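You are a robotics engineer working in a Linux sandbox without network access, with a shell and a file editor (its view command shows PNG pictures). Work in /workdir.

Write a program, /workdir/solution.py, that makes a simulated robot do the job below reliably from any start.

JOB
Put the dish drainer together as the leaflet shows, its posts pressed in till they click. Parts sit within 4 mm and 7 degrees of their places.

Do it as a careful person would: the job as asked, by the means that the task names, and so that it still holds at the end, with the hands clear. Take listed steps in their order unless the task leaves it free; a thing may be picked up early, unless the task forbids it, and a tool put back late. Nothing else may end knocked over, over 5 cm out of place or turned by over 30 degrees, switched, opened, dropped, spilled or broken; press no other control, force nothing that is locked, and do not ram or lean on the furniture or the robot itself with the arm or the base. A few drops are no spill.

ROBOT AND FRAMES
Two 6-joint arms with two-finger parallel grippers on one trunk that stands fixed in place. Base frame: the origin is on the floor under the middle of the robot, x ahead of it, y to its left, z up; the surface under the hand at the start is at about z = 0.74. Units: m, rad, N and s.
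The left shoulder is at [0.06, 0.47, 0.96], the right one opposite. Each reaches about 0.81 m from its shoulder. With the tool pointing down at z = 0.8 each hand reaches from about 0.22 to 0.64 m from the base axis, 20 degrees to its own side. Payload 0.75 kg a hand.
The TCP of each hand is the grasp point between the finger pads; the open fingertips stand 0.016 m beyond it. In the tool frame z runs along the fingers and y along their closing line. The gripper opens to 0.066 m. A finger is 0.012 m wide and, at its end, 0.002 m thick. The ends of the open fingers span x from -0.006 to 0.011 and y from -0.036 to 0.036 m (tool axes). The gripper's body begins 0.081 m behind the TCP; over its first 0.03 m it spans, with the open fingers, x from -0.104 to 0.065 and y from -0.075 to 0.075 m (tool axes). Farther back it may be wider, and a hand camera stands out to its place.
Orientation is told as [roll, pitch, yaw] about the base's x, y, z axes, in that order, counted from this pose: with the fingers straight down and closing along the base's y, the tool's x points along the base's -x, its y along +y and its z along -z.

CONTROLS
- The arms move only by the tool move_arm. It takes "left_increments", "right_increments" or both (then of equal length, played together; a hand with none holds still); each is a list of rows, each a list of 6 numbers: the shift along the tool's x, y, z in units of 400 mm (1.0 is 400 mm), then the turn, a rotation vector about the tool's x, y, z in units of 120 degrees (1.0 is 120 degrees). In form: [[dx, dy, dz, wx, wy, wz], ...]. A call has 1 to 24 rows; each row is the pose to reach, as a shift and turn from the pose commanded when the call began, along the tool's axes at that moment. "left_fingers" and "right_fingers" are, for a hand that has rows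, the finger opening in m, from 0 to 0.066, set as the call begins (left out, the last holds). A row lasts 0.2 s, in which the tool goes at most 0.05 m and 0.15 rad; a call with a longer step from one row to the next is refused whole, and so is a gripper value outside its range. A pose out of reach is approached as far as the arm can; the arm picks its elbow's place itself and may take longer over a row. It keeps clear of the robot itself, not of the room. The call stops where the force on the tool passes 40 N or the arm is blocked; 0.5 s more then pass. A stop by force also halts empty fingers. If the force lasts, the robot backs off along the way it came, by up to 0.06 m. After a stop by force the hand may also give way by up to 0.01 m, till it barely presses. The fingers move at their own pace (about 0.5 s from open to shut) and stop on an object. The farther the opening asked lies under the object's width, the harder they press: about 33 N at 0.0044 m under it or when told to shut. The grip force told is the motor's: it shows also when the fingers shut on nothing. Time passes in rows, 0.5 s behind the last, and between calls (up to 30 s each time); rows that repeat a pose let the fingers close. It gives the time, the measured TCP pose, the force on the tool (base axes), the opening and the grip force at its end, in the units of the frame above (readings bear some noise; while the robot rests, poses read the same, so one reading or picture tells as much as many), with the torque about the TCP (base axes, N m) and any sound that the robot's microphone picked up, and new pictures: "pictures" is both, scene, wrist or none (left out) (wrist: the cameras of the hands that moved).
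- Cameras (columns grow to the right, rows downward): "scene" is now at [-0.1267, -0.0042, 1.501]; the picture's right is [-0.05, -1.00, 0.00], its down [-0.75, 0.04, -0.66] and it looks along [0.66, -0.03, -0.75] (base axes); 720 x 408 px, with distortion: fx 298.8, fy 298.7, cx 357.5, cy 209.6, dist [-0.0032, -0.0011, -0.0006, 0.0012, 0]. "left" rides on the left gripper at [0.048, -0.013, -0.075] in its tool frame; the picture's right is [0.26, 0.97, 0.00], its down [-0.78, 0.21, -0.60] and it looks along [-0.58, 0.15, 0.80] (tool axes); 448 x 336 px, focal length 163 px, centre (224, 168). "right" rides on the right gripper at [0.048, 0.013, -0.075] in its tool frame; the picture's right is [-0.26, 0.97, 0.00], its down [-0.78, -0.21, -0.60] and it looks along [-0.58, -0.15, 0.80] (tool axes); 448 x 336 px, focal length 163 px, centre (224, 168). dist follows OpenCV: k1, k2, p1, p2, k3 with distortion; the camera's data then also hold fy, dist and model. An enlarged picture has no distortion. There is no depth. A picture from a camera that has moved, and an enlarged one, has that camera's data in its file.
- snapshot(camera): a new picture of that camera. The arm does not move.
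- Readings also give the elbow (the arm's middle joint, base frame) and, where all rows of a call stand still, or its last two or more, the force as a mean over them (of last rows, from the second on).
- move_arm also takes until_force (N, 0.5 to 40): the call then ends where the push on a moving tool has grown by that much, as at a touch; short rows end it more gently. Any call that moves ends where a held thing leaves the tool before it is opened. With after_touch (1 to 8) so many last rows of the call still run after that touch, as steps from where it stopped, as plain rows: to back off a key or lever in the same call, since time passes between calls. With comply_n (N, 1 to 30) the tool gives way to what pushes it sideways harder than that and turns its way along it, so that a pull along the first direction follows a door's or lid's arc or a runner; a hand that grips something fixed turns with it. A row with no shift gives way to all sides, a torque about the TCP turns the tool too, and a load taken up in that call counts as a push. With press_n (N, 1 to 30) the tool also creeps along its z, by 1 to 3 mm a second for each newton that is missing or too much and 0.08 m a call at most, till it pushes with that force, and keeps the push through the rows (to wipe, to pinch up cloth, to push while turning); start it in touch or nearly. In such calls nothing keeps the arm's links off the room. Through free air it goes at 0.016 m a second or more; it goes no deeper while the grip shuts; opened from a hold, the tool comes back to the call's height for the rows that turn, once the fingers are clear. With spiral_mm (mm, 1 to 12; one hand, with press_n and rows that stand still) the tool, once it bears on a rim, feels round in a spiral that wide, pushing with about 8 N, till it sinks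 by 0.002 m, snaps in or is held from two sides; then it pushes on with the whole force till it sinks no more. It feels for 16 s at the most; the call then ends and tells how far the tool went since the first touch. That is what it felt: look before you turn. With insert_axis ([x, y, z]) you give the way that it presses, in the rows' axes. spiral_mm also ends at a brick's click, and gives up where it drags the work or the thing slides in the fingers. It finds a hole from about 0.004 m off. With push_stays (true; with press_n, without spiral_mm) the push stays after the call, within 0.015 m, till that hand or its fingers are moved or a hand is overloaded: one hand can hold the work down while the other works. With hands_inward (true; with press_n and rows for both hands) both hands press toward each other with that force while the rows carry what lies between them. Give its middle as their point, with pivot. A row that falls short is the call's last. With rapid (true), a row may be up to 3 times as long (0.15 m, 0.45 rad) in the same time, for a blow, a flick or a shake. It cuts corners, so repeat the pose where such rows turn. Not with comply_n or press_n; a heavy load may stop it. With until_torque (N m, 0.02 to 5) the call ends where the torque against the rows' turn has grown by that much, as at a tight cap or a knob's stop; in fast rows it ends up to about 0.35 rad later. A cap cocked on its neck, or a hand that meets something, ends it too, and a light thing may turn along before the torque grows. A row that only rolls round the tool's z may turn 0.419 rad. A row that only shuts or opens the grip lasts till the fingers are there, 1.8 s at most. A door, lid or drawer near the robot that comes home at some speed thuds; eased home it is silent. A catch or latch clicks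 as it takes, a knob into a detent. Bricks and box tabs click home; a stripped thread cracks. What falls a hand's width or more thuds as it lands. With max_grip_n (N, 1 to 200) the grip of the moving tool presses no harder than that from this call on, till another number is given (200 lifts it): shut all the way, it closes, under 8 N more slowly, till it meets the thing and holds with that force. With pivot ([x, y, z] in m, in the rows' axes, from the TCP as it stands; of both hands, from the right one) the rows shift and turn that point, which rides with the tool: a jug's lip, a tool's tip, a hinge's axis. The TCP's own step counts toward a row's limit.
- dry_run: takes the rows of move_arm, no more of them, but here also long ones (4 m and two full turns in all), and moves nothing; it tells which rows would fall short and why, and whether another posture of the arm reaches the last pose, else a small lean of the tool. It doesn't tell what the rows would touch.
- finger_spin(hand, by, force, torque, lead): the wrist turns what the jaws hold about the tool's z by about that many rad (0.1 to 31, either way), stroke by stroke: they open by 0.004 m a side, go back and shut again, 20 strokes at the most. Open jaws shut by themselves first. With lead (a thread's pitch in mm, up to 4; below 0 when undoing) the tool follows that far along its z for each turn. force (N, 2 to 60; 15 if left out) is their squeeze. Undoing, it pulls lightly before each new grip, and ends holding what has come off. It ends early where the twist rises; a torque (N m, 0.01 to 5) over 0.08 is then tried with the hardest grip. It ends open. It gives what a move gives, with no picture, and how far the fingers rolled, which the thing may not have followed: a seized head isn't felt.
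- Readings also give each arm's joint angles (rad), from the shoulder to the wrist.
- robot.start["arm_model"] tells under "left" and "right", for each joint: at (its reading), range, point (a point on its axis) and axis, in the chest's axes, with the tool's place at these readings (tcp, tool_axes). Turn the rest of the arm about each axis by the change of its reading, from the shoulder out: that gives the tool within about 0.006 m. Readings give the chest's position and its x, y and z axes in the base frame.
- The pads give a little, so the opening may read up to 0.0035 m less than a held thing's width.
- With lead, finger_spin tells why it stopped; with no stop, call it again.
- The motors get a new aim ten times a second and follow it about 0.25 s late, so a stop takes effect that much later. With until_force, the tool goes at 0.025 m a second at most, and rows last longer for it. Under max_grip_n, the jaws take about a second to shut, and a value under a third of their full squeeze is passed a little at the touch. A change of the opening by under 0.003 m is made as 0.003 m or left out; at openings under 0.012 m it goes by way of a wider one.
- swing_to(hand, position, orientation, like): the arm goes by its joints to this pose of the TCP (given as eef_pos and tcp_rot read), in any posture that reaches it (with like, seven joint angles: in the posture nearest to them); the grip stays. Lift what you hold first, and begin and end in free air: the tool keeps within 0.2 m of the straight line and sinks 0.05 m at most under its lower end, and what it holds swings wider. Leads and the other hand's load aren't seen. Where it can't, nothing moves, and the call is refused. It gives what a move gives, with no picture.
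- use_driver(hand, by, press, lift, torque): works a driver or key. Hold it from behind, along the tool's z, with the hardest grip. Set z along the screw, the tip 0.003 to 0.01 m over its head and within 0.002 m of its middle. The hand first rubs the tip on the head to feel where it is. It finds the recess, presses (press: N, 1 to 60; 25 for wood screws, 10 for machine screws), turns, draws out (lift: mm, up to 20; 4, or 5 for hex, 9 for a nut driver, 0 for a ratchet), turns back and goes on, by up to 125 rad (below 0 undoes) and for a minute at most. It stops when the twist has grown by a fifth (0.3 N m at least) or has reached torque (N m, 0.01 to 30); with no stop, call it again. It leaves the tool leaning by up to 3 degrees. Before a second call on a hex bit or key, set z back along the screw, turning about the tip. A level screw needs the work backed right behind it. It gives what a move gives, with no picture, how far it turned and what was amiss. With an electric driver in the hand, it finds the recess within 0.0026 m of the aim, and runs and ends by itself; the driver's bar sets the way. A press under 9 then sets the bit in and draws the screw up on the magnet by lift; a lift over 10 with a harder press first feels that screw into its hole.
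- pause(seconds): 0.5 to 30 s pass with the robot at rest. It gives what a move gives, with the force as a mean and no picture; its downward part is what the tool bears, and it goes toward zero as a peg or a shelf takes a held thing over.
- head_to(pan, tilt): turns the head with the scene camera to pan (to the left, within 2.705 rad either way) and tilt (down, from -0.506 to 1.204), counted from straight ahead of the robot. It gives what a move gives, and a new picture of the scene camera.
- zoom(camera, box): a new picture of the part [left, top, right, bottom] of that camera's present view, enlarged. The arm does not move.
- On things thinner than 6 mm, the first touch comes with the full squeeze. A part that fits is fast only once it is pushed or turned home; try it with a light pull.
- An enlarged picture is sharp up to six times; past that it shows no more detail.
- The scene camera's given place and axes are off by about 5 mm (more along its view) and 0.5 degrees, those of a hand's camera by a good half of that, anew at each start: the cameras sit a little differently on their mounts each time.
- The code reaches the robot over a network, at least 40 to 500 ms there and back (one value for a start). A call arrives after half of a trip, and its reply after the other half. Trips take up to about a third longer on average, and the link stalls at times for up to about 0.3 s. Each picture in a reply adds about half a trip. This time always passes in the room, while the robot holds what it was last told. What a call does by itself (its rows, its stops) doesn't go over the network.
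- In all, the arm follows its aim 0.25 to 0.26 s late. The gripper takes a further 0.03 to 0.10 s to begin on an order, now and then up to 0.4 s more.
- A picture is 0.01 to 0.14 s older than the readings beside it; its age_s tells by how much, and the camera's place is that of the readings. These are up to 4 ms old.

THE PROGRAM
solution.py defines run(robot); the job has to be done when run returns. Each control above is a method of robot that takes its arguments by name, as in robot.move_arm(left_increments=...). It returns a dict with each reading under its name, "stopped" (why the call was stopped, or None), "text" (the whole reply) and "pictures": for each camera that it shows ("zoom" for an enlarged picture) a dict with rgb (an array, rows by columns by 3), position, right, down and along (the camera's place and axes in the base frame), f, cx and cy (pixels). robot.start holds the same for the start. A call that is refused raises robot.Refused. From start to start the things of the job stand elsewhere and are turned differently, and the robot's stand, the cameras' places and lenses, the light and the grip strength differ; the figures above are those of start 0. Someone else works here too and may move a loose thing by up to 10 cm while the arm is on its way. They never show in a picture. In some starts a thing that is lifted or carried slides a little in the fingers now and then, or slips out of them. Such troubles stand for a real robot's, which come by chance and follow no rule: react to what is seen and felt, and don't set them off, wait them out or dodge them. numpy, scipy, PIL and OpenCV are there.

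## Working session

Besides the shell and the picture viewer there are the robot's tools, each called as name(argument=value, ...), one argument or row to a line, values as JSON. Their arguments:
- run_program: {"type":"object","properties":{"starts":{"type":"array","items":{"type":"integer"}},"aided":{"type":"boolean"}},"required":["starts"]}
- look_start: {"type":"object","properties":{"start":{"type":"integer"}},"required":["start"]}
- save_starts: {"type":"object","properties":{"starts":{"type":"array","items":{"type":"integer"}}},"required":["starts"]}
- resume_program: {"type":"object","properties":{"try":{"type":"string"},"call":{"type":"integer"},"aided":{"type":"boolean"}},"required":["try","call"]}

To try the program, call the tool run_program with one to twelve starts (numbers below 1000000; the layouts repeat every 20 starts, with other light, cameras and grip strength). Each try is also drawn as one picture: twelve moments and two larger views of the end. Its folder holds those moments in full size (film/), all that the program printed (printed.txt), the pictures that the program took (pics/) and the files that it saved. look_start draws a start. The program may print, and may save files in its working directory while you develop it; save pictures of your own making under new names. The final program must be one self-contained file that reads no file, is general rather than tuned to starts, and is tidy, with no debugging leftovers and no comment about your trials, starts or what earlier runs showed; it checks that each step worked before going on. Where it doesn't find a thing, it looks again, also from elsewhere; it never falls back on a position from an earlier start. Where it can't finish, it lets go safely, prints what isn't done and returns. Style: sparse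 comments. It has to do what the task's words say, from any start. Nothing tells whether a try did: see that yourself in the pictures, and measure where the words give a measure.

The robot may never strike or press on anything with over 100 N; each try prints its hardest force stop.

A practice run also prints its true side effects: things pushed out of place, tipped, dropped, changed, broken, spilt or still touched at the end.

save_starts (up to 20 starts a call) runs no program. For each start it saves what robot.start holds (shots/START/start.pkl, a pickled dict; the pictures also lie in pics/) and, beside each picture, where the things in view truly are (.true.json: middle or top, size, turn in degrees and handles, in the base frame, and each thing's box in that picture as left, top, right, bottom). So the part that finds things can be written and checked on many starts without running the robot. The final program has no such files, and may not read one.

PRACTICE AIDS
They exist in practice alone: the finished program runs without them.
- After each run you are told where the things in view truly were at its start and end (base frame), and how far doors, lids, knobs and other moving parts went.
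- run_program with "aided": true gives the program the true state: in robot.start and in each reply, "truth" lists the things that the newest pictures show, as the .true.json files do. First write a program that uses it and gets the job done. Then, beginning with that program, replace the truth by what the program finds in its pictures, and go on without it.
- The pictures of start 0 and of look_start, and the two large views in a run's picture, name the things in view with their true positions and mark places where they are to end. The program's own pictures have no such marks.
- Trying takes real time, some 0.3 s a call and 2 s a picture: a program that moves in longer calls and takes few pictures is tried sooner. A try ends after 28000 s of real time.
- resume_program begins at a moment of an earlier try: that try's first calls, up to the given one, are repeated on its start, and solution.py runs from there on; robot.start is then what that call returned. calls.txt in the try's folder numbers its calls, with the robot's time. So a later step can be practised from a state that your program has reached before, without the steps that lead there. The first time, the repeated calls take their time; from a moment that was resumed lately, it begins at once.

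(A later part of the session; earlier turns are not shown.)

View /workdir/pics/v.png

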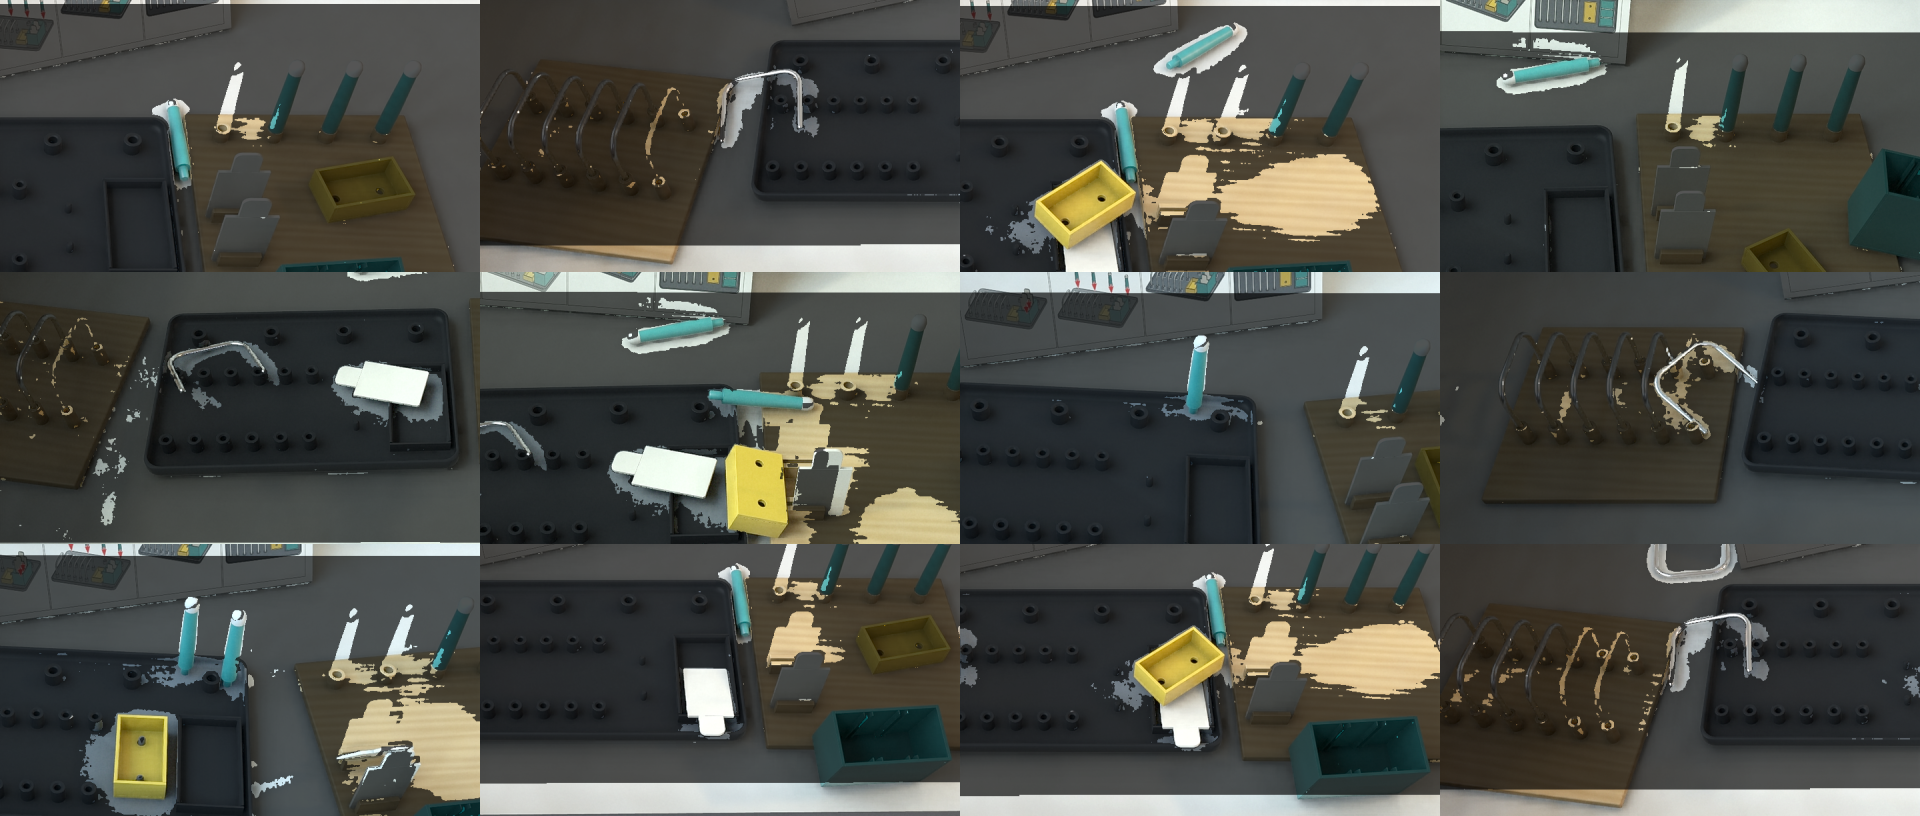

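```bash
cd /workdir/dev; ls -la; wc -l s*.py d_log.py; cat mk.sh; ls /workdir; ls /workdir/runs 2>/dev/null | tail -20
```

```text
total 636
drwxr-xr-x 3 agent agent  4096 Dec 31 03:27 .
drwxr-xr-x 7 agent agent  4096 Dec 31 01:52 ..
-rw-r--r-- 1 agent agent   354 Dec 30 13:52 a1.py
-rw-r--r-- 1 agent agent   642 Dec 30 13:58 a10.py
-rw-r--r-- 1 agent agent  1321 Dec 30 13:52 a2.py
-rw-r--r-- 1 agent agent   995 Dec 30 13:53 a3.py
-rw-r--r-- 1 agent agent  1331 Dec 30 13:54 a4.py
-rw-r--r-- 1 agent agent   683 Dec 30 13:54 a5.py
-rw-r--r-- 1 agent agent   739 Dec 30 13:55 a6.py
-rw-r--r-- 1 agent agent   588 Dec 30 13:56 a7.py
-rw-r--r-- 1 agent agent  1366 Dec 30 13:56 a8.py
-rw-r--r-- 1 agent agent  2404 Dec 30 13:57 a9.py
-rw-r--r-- 1 agent agent   835 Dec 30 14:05 b1.py
-rw-r--r-- 1 agent agent  2983 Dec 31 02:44 b2.py
-rw-r--r-- 1 agent agent   577 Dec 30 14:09 b3.py
-rw-r--r-- 1 agent agent   805 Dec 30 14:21 c1.py
-rw-r--r-- 1 agent agent   773 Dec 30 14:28 c2.py
-rw-r--r-- 1 agent agent   497 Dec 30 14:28 c3.py
-rw-r--r-- 1 agent agent   846 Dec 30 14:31 c4.py
-rw-r--r-- 1 agent agent   856 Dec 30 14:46 c5.py
-rw-r--r-- 1 agent agent   603 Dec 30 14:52 c6.py
-rw-r--r-- 1 agent agent  1058 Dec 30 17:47 c7.py
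-rw-r--r-- 1 agent agent 81647 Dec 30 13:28 cal1.pkl
-rw-r--r-- 1 agent agent   138 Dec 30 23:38 cat.py
-rw-r--r-- 1 agent agent   537 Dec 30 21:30 d1.py
-rw-r--r-- 1 agent agent   964 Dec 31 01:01 d2.py
-rw-r--r-- 1 agent agent   633 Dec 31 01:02 d3.py
-rw-r--r-- 1 agent agent   892 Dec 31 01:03 d4.py
-rw-r--r-- 1 agent agent   625 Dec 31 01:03 d5.py
-rw-r--r-- 1 agent agent   420 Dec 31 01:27 d6.py
-rw-r--r-- 1 agent agent   433 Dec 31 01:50 d7.py
-rw-r--r-- 1 agent agent   816 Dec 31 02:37 d8.py
-rw-r--r-- 1 agent agent  2487 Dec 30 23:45 d_log.py
-rw-r--r-- 1 agent agent  1151 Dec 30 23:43 e1.py
-rw-r--r-- 1 agent agent  3981 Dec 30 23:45 e2.py
-rw-r--r-- 1 agent agent  4744 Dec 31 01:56 e3.py
-rw-r--r-- 1 agent agent  2801 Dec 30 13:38 e4.py
-rw-r--r-- 1 agent agent   281 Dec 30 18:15 ed.py
-rw-r--r-- 1 agent agent   964 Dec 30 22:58 f1.py
-rw-r--r-- 1 agent agent  1152 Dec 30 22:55 f2.py
-rw-r--r-- 1 agent agent   941 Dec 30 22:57 f3.py
-rw-r--r-- 1 agent agent   797 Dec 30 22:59 f4.py
-rw-r--r-- 1 agent agent  1100 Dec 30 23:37 f5.py
-rw-r--r-- 1 agent agent   677 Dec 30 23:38 f6.py
-rw-r--r-- 1 agent agent  1085 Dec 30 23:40 f7.py
-rw-r--r-- 1 agent agent   737 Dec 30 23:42 f8.py
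-rw-r--r-- 1 agent agent   985 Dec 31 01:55 f9.py
-rw-r--r-- 1 agent agent  1353 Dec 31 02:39 g1.py
-rw-r--r-- 1 agent agent   570 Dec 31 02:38 g2.py
-rw-r--r-- 1 agent agent   935 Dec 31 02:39 g3.py
-rw-r--r-- 1 agent agent   628 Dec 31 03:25 g4.py
-rw-r--r-- 1 agent agent   607 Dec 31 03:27 g5.py
-rw-r--r-- 1 agent agent  1595 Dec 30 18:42 h1.py
-rw-r--r-- 1 agent agent   962 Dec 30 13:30 kin0.py
-rw-r--r-- 1 agent agent  1440 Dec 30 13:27 m0.py
-rw-r--r-- 1 agent agent   254 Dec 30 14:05 mk.sh
-rw-r--r-- 1 agent agent   688 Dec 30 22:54 nn.py
-rw-r--r-- 1 agent agent  4521 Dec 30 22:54 off.py
drwxr-xr-x 5 agent agent  4096 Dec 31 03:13 old
-rw-r--r-- 1 agent agent  1074 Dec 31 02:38 pl.py
-rw-r--r-- 1 agent agent    19 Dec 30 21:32 r1.py
-rw-r--r-- 1 agent agent 16567 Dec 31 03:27 s1_core.py
-rw-r--r-- 1 agent agent 15418 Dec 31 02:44 s2_models.py
-rw-r--r-- 1 agent agent  9565 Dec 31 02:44 s3_belief.py
-rw-r--r-- 1 agent agent 12796 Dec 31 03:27 s4_rig.py
-rw-r--r-- 1 agent agent  9633 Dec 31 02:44 s5_plan.py
-rw-r--r-- 1 agent agent  8033 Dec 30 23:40 s6_find.py
-rw-r--r-- 1 agent agent 28595 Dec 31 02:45 s7_job.py
-rw-r--r-- 1 agent agent   660 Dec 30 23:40 slides.py
-rw-r--r-- 1 agent agent 94103 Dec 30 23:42 sol_023.py
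-rw-r--r-- 1 agent agent   378 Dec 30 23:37 st.py
-rw-r--r-- 1 agent agent   884 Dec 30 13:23 t1.py
-rw-r--r-- 1 agent agent   873 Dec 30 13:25 t2.py
-rw-r--r-- 1 agent agent  1706 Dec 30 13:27 t3.py
-rw-r--r-- 1 agent agent   407 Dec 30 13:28 t4.py
-rw-r--r-- 1 agent agent  1894 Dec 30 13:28 t5.py
-rw-r--r-- 1 agent agent  1108 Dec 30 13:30 t6.py
-rw-r--r-- 1 agent agent   838 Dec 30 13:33 t7.py
-rw-r--r-- 1 agent agent  1720 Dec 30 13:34 t8.py
-rw-r--r-- 1 agent agent   468 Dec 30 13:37 t9.py
-rw-r--r-- 1 agent agent  4795 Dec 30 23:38 u.py
-rw-r--r-- 1 agent agent   731 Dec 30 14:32 v1.py
-rw-r--r-- 1 agent agent   604 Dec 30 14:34 v2.py
-rw-r--r-- 1 agent agent   973 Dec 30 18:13 v3.py
-rw-r--r-- 1 agent agent   328 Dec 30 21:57 v4.py
-rw-r--r-- 1 agent agent   510 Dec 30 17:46 w1.py
-rw-r--r-- 1 agent agent   104 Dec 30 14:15 x1.py
-rw-r--r-- 1 agent agent   603 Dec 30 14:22 x2.py
-rw-r--r-- 1 agent agent  1150 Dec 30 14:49 x3.py
-rw-r--r-- 1 agent agent   966 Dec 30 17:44 x4.py
-rw-r--r-- 1 agent agent   115 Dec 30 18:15 x5.py
-rw-r--r-- 1 agent agent  1406 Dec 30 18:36 x6.py
-rw-r--r-- 1 agent agent  1682 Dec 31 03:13 x7.py
-rw-r--r-- 1 agent agent  2076 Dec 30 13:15 x_lib.py
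   433 s1_core.py
   333 s2_models.py
   224 s3_belief.py
   275 s4_rig.py
   209 s5_plan.py
   158 s6_find.py
   554 s7_job.py
    13 slides.py
  2065 sol_023.py
    10 st.py
    47 d_log.py
  4321 total
cd /workdir/dev; cat s1_core.py s2_models.py s3_belief.py s4_rig.py s5_plan.py s6_find.py s7_job.py d_log.py $1 > ../solution.py; python -m pyflakes ../solution.py 2>/dev/null | head; python -c "import ast;ast.parse(open('/workdir/solution.py').read())"
dev
pics
runs
shots
solution.py
start0
028_start50
029_start50
030_start44
030_start55
030_start67
030_start70
030_start71
030_start77
030_start78
030_start79
031_start84
031_start87
031_start90
031_start99
032_start1
032_start13
032_start2
032_start4
032_start5
032_start9
```

```bash
cd /workdir/dev; cat s1_core.py s2_models.py
```

```text
import copy

import numpy as np
import cv2
from scipy.linalg import block_diag
from scipy.spatial import ConvexHull
from scipy.spatial.transform import Rotation

MM = 0.001
DEG = np.pi / 180
TABLE = 0.74
EX, EY, EZ = np.eye(3)
DOWN = np.diag([-1.0, 1.0, -1.0])
RNG = np.random.default_rng(0)


# ---------------------------------------------------------------- geometry

def rot(v):
    return cv2.Rodrigues(np.asarray(v, float))[0]


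def rotvec(R):
    return Rotation.from_matrix(R).as_rotvec()


def frame(p=(0, 0, 0), R=None):
    T = np.eye(4)
    T[:3, 3] = p
    if R is not None:
        T[:3, :3] = R
    return T


def flat(x, y, z, yaw=0.0):
    return frame((x, y, z), rot((0, 0, yaw)))


def inv(T):
    return frame(-T[:3, :3].T @ T[:3, 3], T[:3, :3].T)


def apply(T, P):
    return np.asarray(P, float) @ T[:3, :3].T + T[:3, 3]


def apply_each(frames, p):
    return frames[..., :3, :3] @ p + frames[..., :3, 3]


def twist(x):
    return frame(x[:3], rot(x[3:6]))


def untwist(T):
    return np.r_[T[:3, 3], rotvec(T[:3, :3])]


def nudged(T, x):
    """T shifted and turned about its own origin, along the outer frame's axes."""
    return frame(T[:3, 3] + x[:3], rot(x[3:6]) @ T[:3, :3])


def gap(A, B):
    """The nudge that takes A to B."""
    return np.r_[B[:3, 3] - A[:3, 3], rotvec(B[:3, :3] @ A[:3, :3].T)]


def raised(T, dz):
    return frame(T[:3, 3] + dz * EZ, T[:3, :3])


def along(T, dz):
    return T @ frame(dz * EZ)


def norm(v):
    return np.linalg.norm(v, axis=-1)


def unit(v):
    v = np.asarray(v, float)
    return v / np.maximum(norm(v), 1e-12)[..., None]


def wrap(a):
    return (a + np.pi) % (2 * np.pi) - np.pi


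def yaw_of(T):
    return np.arctan2(T[1, 0] - T[0, 1], T[0, 0] + T[1, 1])


def tilt_of(T):
    return np.arccos(np.clip(T[2, 2], -1, 1))


def corners(lo, hi):
    return np.array([(x, y, z) for x in (lo[0], hi[0]) for y in (lo[1], hi[1]) for z in (lo[2], hi[2])], float)


def solid(points):
    """A convex body as rows (n, d) with n.p + d <= 0 inside."""
    return np.unique(ConvexHull(points).equations.round(7), axis=0)


def box(lo, hi):
    return solid(corners(lo, hi))


def prism(x, y, r, z0, z1):
    a = np.arange(8) * np.pi / 4
    return solid([(x + r * np.cos(t), y + r * np.sin(t), z) for t in a for z in (z0, z1)])


def placed(T, solids):
    back = inv(T)
    return [s @ back for s in solids]


def distance(P, solids):
    """The least distance of the points from the bodies (a little short near corners)."""
    return min((s[:, :3] @ P.T + s[:, 3:]).max(0).min() for s in solids) if len(P) and solids else 1.0


def hidden(eye, P, solids):
    out = np.zeros(len(P), bool)
    D = P - eye
    length = norm(D)
    for s in solids:
        rate = D @ s[:, :3].T
        rate[np.abs(rate) < 1e-12] = 1e-12
        t = -(s[:, :3] @ eye + s[:, 3]) / rate
        enter = np.where(rate < 0, t, 0).max(1).clip(0)
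        leave = np.where(rate > 0, t, 1).min(1).clip(None, 1)
        out |= (leave - enter) * length > 0.8 * MM
    return out


# ---------------------------------------------------------------- edges
# A row holds a point, its tangent, its outward side, the picture channel that
# shows it, and the sign of that channel's outward change (0: either).

ANY, LIGHT, TEAL, YELLOW, WOOD = range(5)


def edge_rows(P, T, out, channel, sign):
    E = np.zeros((len(P), 11))
    E[:, :3], E[:, 3:6], E[:, 6:9], E[:, 9], E[:, 10] = P, T, out, channel, sign
    return E


def line(a, b, step=3 * MM):
    a, b = np.array(a, float), np.array(b, float)
    n = max(1, int(round(norm(b - a) / step)))
    return a + np.outer((np.arange(n) + 0.5) / n, b - a), np.tile(unit(b - a), (n, 1))


def arc(centre, r, u=EX, v=EY, a0=0.0, a1=2 * np.pi, n=12):
    a = a0 + (a1 - a0) * (np.arange(n) + 0.5) / n
    c, s = np.cos(a)[:, None], np.sin(a)[:, None]
    return centre + r * (c * u + s * v), c * v - s * u


def segment(a, b, out, channel=ANY, sign=0, step=3 * MM):
    return edge_rows(*line(a, b, step), out, channel, sign)


def ring(centre, r, channel=ANY, sign=0, u=EX, v=EY, n=12):
    P, T = arc(np.array(centre, float), r, u, v, n=n)
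    return edge_rows(P, T, (P - centre) / r, channel, sign)


def tube(curve, r, eye, channel=ANY, sign=0):
    C, T = curve
    side = unit(np.cross(T, C - eye))
    r = np.reshape(r, (-1, 1))
    return np.vstack([edge_rows(C + s * r * side, T, s * side, channel, sign) for s in (1, -1)])


def ball(centre, r, eye, channel=ANY, sign=0, n=20):
    d = unit(centre - eye)
    u = unit(np.cross(d, EZ + 0.01 * EX))
    return ring(centre, r, channel, sign, u, np.cross(d, u), n)


# ---------------------------------------------------------------- pictures

class View:
    BINS = 16

    def __init__(self, picture):
        self.rgb = np.asarray(picture["rgb"])
        self.h, self.w = self.rgb.shape[:2]
        self.f = picture["f"]
        self.centre = np.array([picture["cx"], picture["cy"]]) - 0.5
        axes = np.array([picture[k] for k in ("right", "down", "along")], float).T
        self.told = frame(picture["position"], Rotation.from_matrix(axes).as_matrix())
        self.pose = self.told
        self.mask, self.cache = None, {}

    def masked(self, mask):
        """The same view with its edges kept only under the mask."""
        view = copy.copy(self)
        view.mask, view.cache = cv2.GaussianBlur(mask.astype(np.float32), (0, 0), 1), {}
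        return view

    def changes(self, earlier):
        """Where the picture differs from earlier ones that were taken from the same place."""
        same = np.zeros((self.h, self.w), bool)
        pixels = np.mgrid[:self.h, :self.w][::-1].reshape(2, -1).T
        for old in earlier:
            uv = old.pixels(self.rays(pixels) @ self.pose[:3, :3] @ self.told[:3, :3].T @ old.told[:3, :3]).reshape(self.h, self.w, 2)
            shared, scale = old.inside(uv), self.f / old.f
            if shared.any():
                reach = np.ones((5, 5), np.uint8)
                low, high = (cv2.remap(op(old.logs(), reach), uv.astype(np.float32), None, cv2.INTER_LINEAR) for op in (cv2.erode, cv2.dilate))
                now = cv2.GaussianBlur(self.logs(), (0, 0), 0.6 * scale)
                now -= np.median((now - (low + high) / 2)[shared], 0)
                same |= shared & (np.maximum(low - now, now - high).max(2) < 0.07)
        return ~same

    def pixels(self, P):
        """Pixels of points given in the camera's frame."""
        return self.centre + self.f * P[..., :2] / np.maximum(P[..., 2:], 0.005)

    def project(self, P):
        return self.pixels(apply(inv(self.pose), P))

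    def rays(self, uv):
        xy = (np.atleast_2d(uv) - self.centre) / self.f
        return np.c_[xy, np.ones(len(xy))] @ self.pose[:3, :3].T

    def on_level(self, uv, z):
        d = self.rays(uv)
        return self.pose[:3, 3] + d * ((z - self.pose[2, 3]) / d[:, 2])[:, None]

    def inside(self, uv, margin=2):
        return ((uv > margin) & (uv < np.array([self.w, self.h]) - 1 - margin)).all(-1)

    def logs(self):
        if "logs" not in self.cache:
            self.cache["logs"] = np.log(cv2.GaussianBlur(self.rgb.astype(np.float32), (0, 0), 0.7) + 12)
        return self.cache["logs"]

    def channel(self, which):
        r, g, b = cv2.split(self.logs())
        if which == LIGHT:
            return np.exp((r + g + b) / 3)
        if which == TEAL:
            return np.clip((g + b) / 2 - r, -0.1, 0.7)
        if which == WOOD:
            return np.clip(r - b, -0.25, 1.2)
        return np.clip((r + g) / 2 - b, 0.2, 1.6)

    def slope(self, which):
        if ("slope", which) not in self.cache:
            if which == ANY:
                g = self.slope(LIGHT)
                for other in (0.7 * self.slope(TEAL), 0.7 * self.slope(YELLOW)):
                    g = np.where((norm(other) > norm(g))[..., None], other, g)
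            else:
                plane = self.channel(which)
                g = np.dstack([cv2.Sobel(plane, -1, 1, 0), cv2.Sobel(plane, -1, 0, 1)]) / 8
                if which == LIGHT:
                    g /= cv2.GaussianBlur(plane, (0, 0), 4)[..., None]
                if self.mask is not None:
                    g *= self.mask[..., None]
            self.cache["slope", which] = g
        return self.cache["slope", which]

    def response(self, which, spread):
        """Edge evidence by direction, widened by `spread` pixels; maps shrink as it grows."""
        if ("raw", which) not in self.cache:
            g = self.slope(which)
            size = norm(g) + 1e-6
            weight = size ** 2 / (size ** 2 + 0.035 ** 2)
            maps = []
            for k in range(self.BINS):
                a = 2 * np.pi * k / self.BINS
                c = (g[..., 0] * np.float32(np.cos(a)) + g[..., 1] * np.float32(np.sin(a))) / size
                c = np.square(c if which == ANY else np.maximum(c, 0))
                maps.append(cv2.convertScaleAbs(np.square(np.square(c)) * weight, alpha=127))
            self.cache["raw", which] = maps
        if (which, spread) not in self.cache:
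            shrink = max(1, spread // 2)
            maps = []
            for m in self.cache["raw", which]:
                if spread > 1:
                    m = cv2.dilate(cv2.blur(m, (2, 2)), np.ones((spread | 1, spread | 1), np.uint8))[::shrink, ::shrink]
                maps.append(cv2.GaussianBlur(m, (0, 0), 0.6 * spread / shrink))
            maps = np.array(maps)
            maps = maps.astype(np.int8) - np.round(0.6 * maps.mean(0)).astype(np.int8)
            self.cache[which, spread] = np.pad(maps, ((0, 0), (1, 1), (1, 1))), shrink
        return self.cache[which, spread]


class Sight:
    """The visible edges of one thing in one view; `place(x)` is the thing in the camera's frame."""

    def __init__(self, view, edges, place, blockers=(), weight=1.0):
        self.view, self.edges, self.place, self.blockers, self.weight = view, edges, place, blockers, weight

    def prepare(self, x):
        T = self.place(x)
        E = self.edges(inv(T)[:3, 3])
        P = apply(T, E[:, :3])
        uv = self.view.pixels(P)
        keep = (P[:, 2] > 0.02) & self.view.inside(uv)
        keep[keep] = ~hidden(np.zeros(3), P[keep], self.blockers)
        E, P, uv = E[keep], P[keep], uv[keep]
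        tangent = self.view.pixels(P + 1e-4 * E[:, 3:6] @ T[:3, :3].T) - uv
        out = self.view.pixels(P + 1e-4 * E[:, 6:9] @ T[:3, :3].T) - uv
        n = unit(tangent)[:, ::-1] * (1, -1)
        n *= np.where((n * out).sum(1) * np.where(E[:, 10] < 0, -1, 1) < 0, -1, 1)[:, None]
        keep = norm(tangent) * P[:, 2] / self.view.f > 0.12e-4
        self.E, self.uv, self.normal, self.depth = E[keep], uv[keep], n[keep], P[keep, 2]
        return len(self.E)

    def jacobian(self, x, steps):
        J = np.zeros((len(self.E), 2, len(x)))
        for k in np.flatnonzero(steps):
            y = x.copy()
            y[k] += 0.01 * steps[k]
            J[:, :, k] = 100 * (self.view.pixels(apply(self.place(y), self.E[:, :3])) - self.uv)
        return J

    def evidence(self, uv, spread, rows=slice(None)):
        """Summed response for each set of pixels in uv (sets, points, 2)."""
        total = np.zeros(len(uv))
        normal, channel = self.normal[rows], self.E[rows, 9]
        k = np.round(np.arctan2(normal[:, 1], normal[:, 0]) * View.BINS / (2 * np.pi)).astype(int) % View.BINS
        for which in np.unique(channel):
            maps, shrink = self.view.response(int(which), spread)
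            m = channel == which
            ij = (uv[:, m] / shrink + 1.5).astype(int)
            total += maps[k[m], ij[..., 1].clip(0, maps.shape[1] - 1), ij[..., 0].clip(0, maps.shape[2] - 1)].sum(1)
        return total / 127

    def offsets(self, reach):
        """For each point the distance along its normal to the picture's edge, and how clear that edge is."""
        d = np.arange(-reach - 1, reach + 1.1, 0.5)
        at = (self.uv[:, None] + d[None, :, None] * self.normal[:, None]).astype(np.float32)
        rise = np.zeros(at.shape[:2])
        for which in np.unique(self.E[:, 9]):
            m = self.E[:, 9] == which
            g = cv2.remap(self.view.slope(int(which)), at[m], None, cv2.INTER_CUBIC)
            r = (g * self.normal[m, None]).sum(2)
            r = np.abs(r) if which == ANY else np.maximum(r, 0)
            rise[m] = r * (r / (norm(g) + 1e-6)) ** 2
        mid, before, after = rise[:, 1:-1], rise[:, :-2], rise[:, 2:]
        clear = mid ** 2 / (mid ** 2 + 0.03 ** 2)
        merit = (mid >= before) * (mid > after) * np.sqrt(mid) * np.exp(-(d[1:-1] / reach) ** 2)
        i, j = np.arange(len(mid)), merit.argmax(1)
        bend = np.minimum(before[i, j] - 2 * mid[i, j] + after[i, j], -1e-9)
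        fine = np.clip(0.25 * (before[i, j] - after[i, j]) / bend, -0.25, 0.25)
        return d[1:-1][j] + fine, clear[i, j] * (merit[i, j] > 0)


class Fit:
    """Finds the x (prior: zero mean, deviations sigma) that lays the sights' edges on the pictures."""

    def __init__(self, sights, sigma, x=None):
        self.sights = sights
        self.sigma = np.array(sigma, float)
        self.x = np.zeros(len(self.sigma)) if x is None else np.array(x, float)
        self.cov = np.diag(self.sigma ** 2)
        self.support, self.count = 0.0, 0

    def seen(self):
        return [s for s in self.sights if s.prepare(self.x)]

    def find(self, tries=1500):
        sights = self.seen()
        if sights:
            doubt = np.median(np.concatenate([norm(norm(s.jacobian(self.x, self.sigma))) for s in sights]))
            self.search([s for s in (16, 8, 4) if s < 0.7 * doubt] + [2], tries).refine()
        return self

    def search(self, spreads, tries):
        scale = np.where(self.sigma > 0, self.sigma, 1)
        root = np.diag((self.sigma > 0) * 1.0)
        for spread in spreads:
            sights = self.seen()
            count = sum(len(s.E) for s in sights)
            if not count:
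                break
            rows = slice(None, None, 1 + count // 260)
            J = [s.jacobian(self.x, self.sigma)[rows] for s in sights]
            points = sum(len(j) * s.weight for j, s in zip(J, sights))
            motion = sum(j.reshape(-1, len(scale)).T @ j.reshape(-1, len(scale)) for j in J) / sum(map(len, J))
            local = np.linalg.cholesky(np.linalg.inv(motion / spread ** 2 + 2 * np.eye(len(scale)))) * (self.sigma > 0)[:, None]
            if spread != spreads[0]:
                root = 1.5 * local

            def score(Z):
                total = sum(s.weight * s.evidence(s.uv[rows] + (Z @ j.reshape(-1, len(scale)).T).reshape(len(Z), -1, 2),
                                                  spread, rows) for s, j in zip(sights, J))
                return total / points - 0.004 * ((Z + self.x / scale) ** 2).sum(1)

            Z = RNG.normal(size=(tries if spread == spreads[0] else 300, len(scale))) @ root.T
            Z[0] = 0
            S = score(Z)
            for keep, size in ((40, 1.0), (30, 0.8), (20, 0.6), (10, 0.45), (6, 0.3), (4, 0.2)):
< truncated lines 405-450 >
...= corners(-r * np.ones(3), r * np.ones(3))
    return solid(np.vstack([a + cube, b + cube]))


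class Gripper:
    """In the tool's frame; the finger is the one on the +y side, with its pad at y = 0."""
    tip = mm((-2, 0, 16), (9, 0, 16), (-2, 3, 16), (9, 3.5, 16))
    knuckle = mm((-19, 0, -30), (26, 0, -30), (-12, 24, -30), (19, 24, -30))
    root = corners(mm(-22, 0, -81), mm(27, 27, -30))
    boxes = [((-30, -75, -112), (32, 75, -81)), ((-110, -24, -140), (-30, 24, -81)),
             ((36, -24, -98), (66, 24, -68)), ((-38, -38, -235), (38, 38, -112))]
    core = mm((3, 0, 8, 7), (3, 0, -10, 14), (3, 0, -30, 22), (3, 0, -55, 24), (0, 0, -90, 28), (0, 50, -96, 20), (0, -50, -96, 20),
              (-80, 0, -110, 26), (50, 0, -83, 15))
    finger = [solid(np.vstack([tip, knuckle])), solid(root)]
    shade = solid(mm((-1.3, 0, 16), (8, 0, 16), (8, 3.4, 16), (-1.3, 2, 16), (24, 33, -60), (24, 0, -60), (-28, 0, -60), (-20, 30, -60)))
    body = [box(mm(*lo), mm(*hi)) for lo, hi in boxes]
    body_cloud = np.vstack([slab(lo, hi, 12) for lo, hi in boxes])

    @classmethod
    def both(cls, P, width):
        P = P + width / 2 * EY
        return np.vstack([P, P * (1, -1, 1)])

    @classmethod
    def fingers(cls, width):
        """What the fingers hide from a camera."""
        solids = placed(frame(width / 2 * EY), [cls.shade])
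        return solids + [s * (1, -1, 1, 1) for s in solids]

    @classmethod
    def outline(cls, width):
        return np.vstack([cls.both(np.vstack([cls.tip, cls.knuckle, cls.root]), width)]
                         + [corners(mm(*lo), mm(*hi)) for lo, hi in cls.boxes])

    @classmethod
    def cloud(cls, width):
        t = np.linspace(0, 1, 12)[:, None, None]
        rings = (1 - t) * cls.tip + t * cls.knuckle
        P = np.vstack([rings.reshape(-1, 3), ((rings + rings[:, [1, 3, 0, 2]]) / 2).reshape(-1, 3), slab((-22, 0, -81), (27, 27, -30), 9)])
        return np.vstack([cls.both(P, width), cls.body_cloud])

    @classmethod
    def distance(cls, P, width):
        """How near the points come to the gripper."""
        P = P[(np.abs(P - mm(-22, 0, -110)) < mm(120, 110, 160)).all(1)]
        folded = np.c_[P[:, 0], np.abs(P[:, 1]) - width / 2, P[:, 2]]
        return min(distance(folded, cls.finger), distance(P[P[:, 2] < -0.035], cls.body))

    @staticmethod
    def edges(width):
        E = []
        for s in (1, -1):
            near, far = mm(8.0, s * 3.45, 16) + s * width / 2 * EY, mm(-1.3, 0, 16) + s * width / 2 * EY
            back, inner = mm(4.3, s * 7.8, -20), mm(-7.07, s * 2.0, -20)
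            E.append(segment(near + 0.05 * back, near + back, (1, 0.3 * s, 0), LIGHT, 1, 1.5 * MM))
            E.append(segment(far + 0.05 * inner, far + inner, -s * EY, LIGHT, 1, 1.5 * MM))
            E.append(segment(far, far + mm(9, 0, 0), (0, -s, 0.3), LIGHT, 1, 1.5 * MM))
        return np.vstack(E)


class Trunk:
    """The plate that carries the arms, and their feet."""
    plate = box((-0.3, -0.62, 0.78), (0.176, 0.62, 0.835))
    solids = [box((-0.3, -0.63, 0.7), (0.184, 0.63, 0.844))] + [prism(0.05, y, 0.12, 0.8, 1.0) for y in (-0.47, 0.47)]
    cloud = line((0.184, -0.63, 0.844), (0.184, 0.63, 0.844), 5 * MM)[0]


# ---------------------------------------------------------------- the kit
# Sizes in mm. Each thing's origin is the middle of its underside.

def join(curves):
    return tuple(np.vstack(c) for c in zip(*curves))


def column(x, y, r, z0, z1):
    return np.vstack([arc(mm(x, y, z), r * MM, n=8)[0] for z in np.linspace(z0, z1, int((z1 - z0) / 5) + 2)])


def walls(a, b, z0, z1, t, x=0.0, y=0.0):
    return [((x - a, y - b, z0), (x - a + t, y + b, z1)), ((x + a - t, y - b, z0), (x + a, y + b, z1)),
            ((x - a, y - b, z0), (x + a, y - b + t, z1)), ((x - a, y + b - t, z0), (x + a, y + b, z1))]


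def box_edges(eye, lo, hi, channel, sign, step=3):
    """The outline of a box in `channel`, and its creases in any."""
    lo, hi, E = mm(*lo), mm(*hi), []
    for k in range(3):
        i, j = (k + 1) % 3, (k + 2) % 3
        for si in (-1, 1):
            for sj in (-1, 1):
                a, b, out = lo.copy(), hi.copy(), np.zeros(3)
                a[i] = b[i] = hi[i] if si > 0 else lo[i]
                a[j] = b[j] = hi[j] if sj > 0 else lo[j]
                out[i], out[j] = si, sj
                facing = int(si * (eye[i] - a[i]) > 0) + int(sj * (eye[j] - a[j]) > 0)
                if facing:
                    E.append(segment(a, b, out, *((channel, sign) if facing == 1 else (ANY, 0)), step * MM))
    return np.vstack(E)


def frame_edges(a, b, z, channel=ANY, sign=0, x=0.0, y=0.0, trim=0.0, step=3):
    c, E = mm(x, y, z), []
    for out, run, d, half in ((EX, EY, a, b), (-EX, EY, a, b), (EY, EX, b, a), (-EY, EX, b, a)):
        mid, arm = c + out * d * MM, run * (half - trim) * MM
        E.append(segment(mid - arm, mid + arm, out, channel, sign, step * MM))
    return np.vstack(E)


class Grasp:
    """The tool's pose in a thing's frame, for fingers that close along `closing` on `point`."""

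    def __init__(self, point, closing, approach, width, cost, depth=4.0, slack=8.0, side=3.0):
        R = np.c_[np.cross(closing, approach), closing, approach]
        self.pad = mm(side, 0, depth)
        self.pose = frame(mm(*point) - R @ self.pad, R)
        self.width = width * MM
        self.opening = min((width + 2 * slack) * MM, 0.066)
        self.cost = cost + 0.5 * (np.arccos(np.clip(-approach[2], -1, 1)) / (35 * DEG)) ** 2


def fan(point, closing, width, cost, pitches, approach=-EZ, **options):
    """Grasps that lean about the closing line, with the hand either way round."""
    return [Grasp(point, s * closing, rot(p * DEG * closing) @ approach, width, cost, **options) for p in pitches for s in (1, -1)]


class Shape:
    boxes, columns, floors = (), (), ()
    folds = 2
    trust = 0.6
    falls = pokes = ()

    def __init__(self):
        self.solids = [box(mm(*lo), mm(*hi)) for lo, hi in list(self.boxes) + list(self.floors)]
        self.solids += [prism(*mm(x, y, r, z0, z1 - 1.2)) for x, y, r, z0, z1 in self.columns]
        self.cloud = np.vstack([slab(*b) for b in self.boxes] + [column(*c) for c in self.columns])
        self.measure()

    def measure(self):
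        self.flats = [box(mm(*lo), mm(*hi)) for lo, hi in self.floors]
        P = np.vstack([self.cloud] + [corners(mm(*lo), mm(*hi)) for lo, hi in self.floors])
        self.hull = P[ConvexHull(P).vertices]
        self.envelope = solid(self.hull)
        self.middle = (P.min(0) + P.max(0)) / 2
        self.turns = np.array([flat(0, 0, 0, 2 * np.pi * k / self.folds) for k in range(self.folds)])
        self.grasps = self.holds()

    def holds(self):
        return []

    def rests(self, fallen):
        """The ways it can stand or lie, each with the turn after which it looks the same."""
        ways = [(np.eye(3), 2 * np.pi / self.folds)] + [(rot(np.array(v) * DEG), 2 * np.pi) for v in self.falls if fallen]
        floor = TABLE if self.floors else TABLE + 0.007
        return [(frame((0, 0, floor - (self.hull @ R[2]).min()), R), period) for R, period in ways]

    def visible(self, eye):
        E = self.edges(eye)
        return E[~hidden(eye, E[:, :3], self.solids)]


class Base(Shape):
    HOOPS = [(-144.2 + 30 * k, -31.9) for k in range(6)]
    POSTS = [(-127.2 + 84 * k, 74.1) for k in range(4)]
    PEGS, WELL, FLOOR = (55.0, -31.9), (123.1, -31.9), 8.0
    floors = [((-163, -108, 0), (163, 108, FLOOR))]
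    boxes = walls(164, 109, 0, 19, 3) + walls(31.5, 55.5, FLOOR, 21.5, 2, *WELL)
    columns = [(x, y + s, 7.3, 8, 26) for x, y in HOOPS for s in (-45, 45)] + [(x, y, 9.4, 8, 24) for x, y in POSTS]
    folds, trust = 1, 0.42

    def edges(self, eye):
        E = [ring(mm(*self.PEGS, 20) + mm(0, s, 0), 2.07 * MM, LIGHT, -1, n=6) for s in (-24, 24)]
        for x, y, r, _, z in self.columns:
            bore, drop = (3.1, 1.0) if r < 8 else (4.5, 0.65)
            E += [ring(mm(x, y, z - drop), bore * MM, LIGHT, 1), ring(mm(x, y, z), r * MM, LIGHT, -1)]
        for out, run, d, half in ((EX, EY, 162.5, 90), (-EX, EY, 162.5, 90), (EY, EX, 107.9, 145), (-EY, EX, 107.9, 145)):
            if eye @ out < d * MM:
                mid = out * d * MM + mm(0, 0, 18.2)
                rim = tube(line(mid - run * half * MM, mid + run * half * MM, 6 * MM), 2 * MM, eye, LIGHT, 1)
                E.append(rim[rim[:, 6:9] @ (out + 0.3 * EZ) > 0])
        return np.vstack(E + [frame_edges(32.3, 56.35, 22.2, LIGHT, -1, *self.WELL, trim=5, step=5)])


class Hoop(Shape):
    feet = mm((0, 45, 0), (0, -45, 0))
    trust, falls = 0.52, [(0, 90, 0)]

    def __init__(self):
        y, z, r = mm(45, 85, 22.5)
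        parts = [line((0, r - y, z), (0, y - r, z))]
        for s in (-1, 1):
            parts += [line((0, s * y, 0.001), (0, s * y, 0.03), 2 * MM), line((0, s * y, 0.03), (0, s * y, z - r)),
                      arc(np.array([0, s * (y - r), z - r]), r, s * EY, EZ, 0, np.pi / 2, 7)]
        self.wire = join(parts)
        self.cloud = np.vstack([self.wire[0] + 3 * MM * d for d in (EX, -EX, EY, -EY, EZ)] + [self.feet])
        path = mm((0, -45, 0), (0, -45, 71), (0, -31, 85), (0, 31, 85), (0, 45, 71), (0, 45, 0))
        self.solids = [rod(a, b, 2.2 * MM) for a, b in zip(path, path[1:])] + [prism(*mm(0, y, 4.2, 15, 18.5)) for y in (-45, 45)]
        self.measure()

    def holds(self):
        # A pinch on the straight bar lets the hoop swing; the bend does not.
        return fan((0, 40.5, 76.5), EX, 6, 0.0, range(-60, 61, 10))

    def edges(self, eye):
        ends = np.vstack([ring(foot + 0.8 * MM * EZ, 2.95 * MM, n=10) for foot in self.feet])
        return np.vstack([tube(self.wire, 2.95 * MM, eye), ends[(ends[:, 6:9] * unit((eye - ends[:, :3]) * (1, 1, 0))).sum(1) > 0.5]])

    def visible(self, eye):
        return self.edges(eye)


class Dish(Shape):
    boxes = walls(25, 42, 0, 26, 2.8) + [((-25, -42, 0), (25, 42, 2.5))]
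    feet = mm((0, 24, 3), (0, -24, 3))
    falls = [(0, 90, 0), (90, 0, 0), (180, 0, 0)]

    def holds(self):
        pinches = [(23.5, y, EX, abs(y) / 50) for y in (0, -12, 12, -24, 24)] + [(x, 40.5, EY, 0.3 + abs(x) / 30) for x in (0, -5, 5, -9, 9)]
        grasps = fan((0, 0, 15), EX, 50, 0.0, range(-48, 49, 12), depth=7)
        for x, y, closing, cost in pinches:
            for z, depth, extra in ((19, 7, 0.0), (21.5, 11, 0.7)):
                grasps += fan((x, y, z), closing, 3, cost + extra, range(-48, 49, 6), depth=depth, slack=6.5)
        return grasps

    def edges(self, eye):
        return np.vstack([box_edges(eye, (-25.05, -42.1, 0), (25.05, 42.1, 26), YELLOW, -1), frame_edges(22.1, 39.1, 26)]
                         + [ring(mm(0, y, 3), 4.85 * MM, YELLOW, 1) for y in (-24, 24)])


class Cup(Shape):
    SLOTS = (-17.0, 17.0)
    boxes = (walls(28, 52, 0, 80, 2.8) + [((-28, -52, 0), (28, 52, 2.5))]
             + [((x - 2, y - 4, 3), (x + 2, y + 4, 79)) for y in SLOTS for x in (-23, 23)])
    feet = mm((25, 49, 80), (-25, 49, 80), (25, -49, 80), (-25, -49, 80))
    falls = Dish.falls

    def holds(self):
        pitches = range(-48, 49, 12)
        return (fan((0, 0, 62), EX, 56, 0.0, pitches) + fan((0, 28, 62), EX, 56, 0.6, pitches)
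                + fan((26.5, 0, 71), EX, 3, 0.8, pitches, depth=6) + fan((0, 50.5, 71), EY, 3, 1.0, pitches, depth=6))

    def edges(self, eye):
        return np.vstack([box_edges(eye, (-28, -52, 0), (28, 52, 80), TEAL, -1), frame_edges(25.1, 49.1, 80)])


class Divider(Shape):
    boxes = [((-24.4, -1.4, 0), (24.4, 1.4, 73.5)), ((-12, -1.4, 73.5), (12, 1.4, 98))]
    feet = mm((24, 0, 0), (-24, 0, 0), (24, 0, 74), (-24, 0, 74))
    trust, falls = 0.5, [(90, 0, 0)]

    def holds(self):
        return fan((0, 0, 90), EY, 3, 0.0, range(-60, 61, 10), depth=6)

    def edges(self, eye):
        w, z, t, r, h, b = mm(24.5, 73.8, 13, 7.2, 100, 1.5)
        parts = [(line((r - t, 0, h), (t - r, 0, h), 2 * MM), EZ), (line((0.004 - w, 0, 0), (w - 0.004, 0, 0)), -EZ)]
        for s in (-1, 1):
            bend = arc(np.array([s * (t - r), 0, h - r]), r, s * EX, EZ, 0, np.pi / 2, 4)
            parts += [(line((s * w, 0, 0.004), (s * w, 0, z)), s * EX), (line((s * w, 0, z), (s * t, 0, z), 2 * MM), EZ),
                      (line((s * t, 0, z), (s * t, 0, h - r), 2 * MM), s * EX), (bend, unit(bend[0] - (s * (t - r), 0, h - r)))]
        E = np.vstack([edge_rows(P, T, out, ANY, 0) for (P, T), out in parts])
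        near = 1.0 if eye[1] > 0 else -1.0
        side = np.where(((eye - E[:, :3]) * E[:, 6:9]).sum(1) > 0, -near, near)
        E[:, 1], E[:, 7] = side * b, side
        return E


class Post(Shape):
    columns = [(0, 0, 4, 0, 13), (0, 0, 7.3, 13, 60), (0, 0, 6.5, 58, 98), (0, 0, 7.3, 98, 108), (0, 0, 4, 108, 111)]
    feet = mm((0, 0, 0), (0, 0, 20))
    folds, trust, falls = 36, 0.55, [(0, 90, 0)]
    # Ways to put the lowest edge of the nearly shut fingers on its head.
    pokes = [Grasp((0, 0, 111), EY, rot(p * DEG * EY) @ -EZ, 4, 0.0, depth=16, slack=0, side=3.5 - np.clip(0.225 * p, -4.5, 4.5))
             for p in range(-60, 61, 10)]

    def holds(self):
        return fan((0, 0, 84), EY, 13.5, 0.0, range(-65, 66, 5))[::2]

    def edges(self, eye):
        shaft = line(mm(0, 0, 16), mm(0, 0, 94), 3.3 * MM)
        top = ball(mm(0, 0, 103.3), 7.6 * MM, eye)
        E = [tube(shaft, np.linspace(7.8, 6.35, len(shaft[0])) * MM, eye, TEAL, -1), top[top[:, 8] > -0.3],
             tube(line(mm(0, 0, 2), mm(0, 0, 11), 2 * MM), 3.9 * MM, eye, TEAL, -1)]
        front = unit(eye * (1, 1, 0))
        for z, r, out in ((0.4, 3.5, -EZ), (96.5, 6.9, EZ)):
            E.append(edge_rows(*arc(mm(0, 0, z), r * MM, front, np.cross(EZ, front), -0.8, 0.8, 5), out, TEAL, -1))
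        return np.vstack(E)

    def visible(self, eye):
        E = self.edges(eye)
        return E[~hidden(eye, E[:, :3], self.solids[1:2])]


class HoopBoard(Shape):
    HOOPS = [(-90 + 36 * k, 0) for k in range(6)]
    floors = [((-119, -119, 0), (119, 119, 10))]
    columns = [(x, s, 6.8, 10, 36) for x, _ in HOOPS for s in (-45, 45)]
    trust = 0.4

    def edges(self, eye):
        E = [box_edges(eye, (-119.6, -119.6, 0), (119.6, 119.6, 9.8), WOOD, -1, 8)]
        for x, y, r, _, z in self.columns:
            E += [ring(mm(x, y, z), r * MM, n=8), tube(line(mm(x, y, 14), mm(x, y, 34), 7 * MM), r * MM, eye)]
        return np.vstack(E)


class PostBoard(Shape):
    POSTS = [(-84.5 + 56 * k, 84.5) for k in range(4)]
    DIVIDERS = [(-88, -73), (-88, -21)]
    floors = HoopBoard.floors
    boxes = [((x - 19.5, y - 7, 10), (x + 19.5, y + 7, 27)) for x, y in DIVIDERS]
    columns = [(x, y, 8, 10, 28) for x, y in POSTS]
    folds, trust = 1, 0.4

    def edges(self, eye):
        return np.vstack([box_edges(eye, (-119.6, -119.6, 0), (119.6, 119.6, 9.8), WOOD, -1, 8)]
                         + [box_edges(eye, lo, hi, ANY, 0, 5) for lo, hi in self.boxes]
                         + [ring(mm(x, y, 27.6), 7.8 * MM, n=8) for x, y in self.POSTS])
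```

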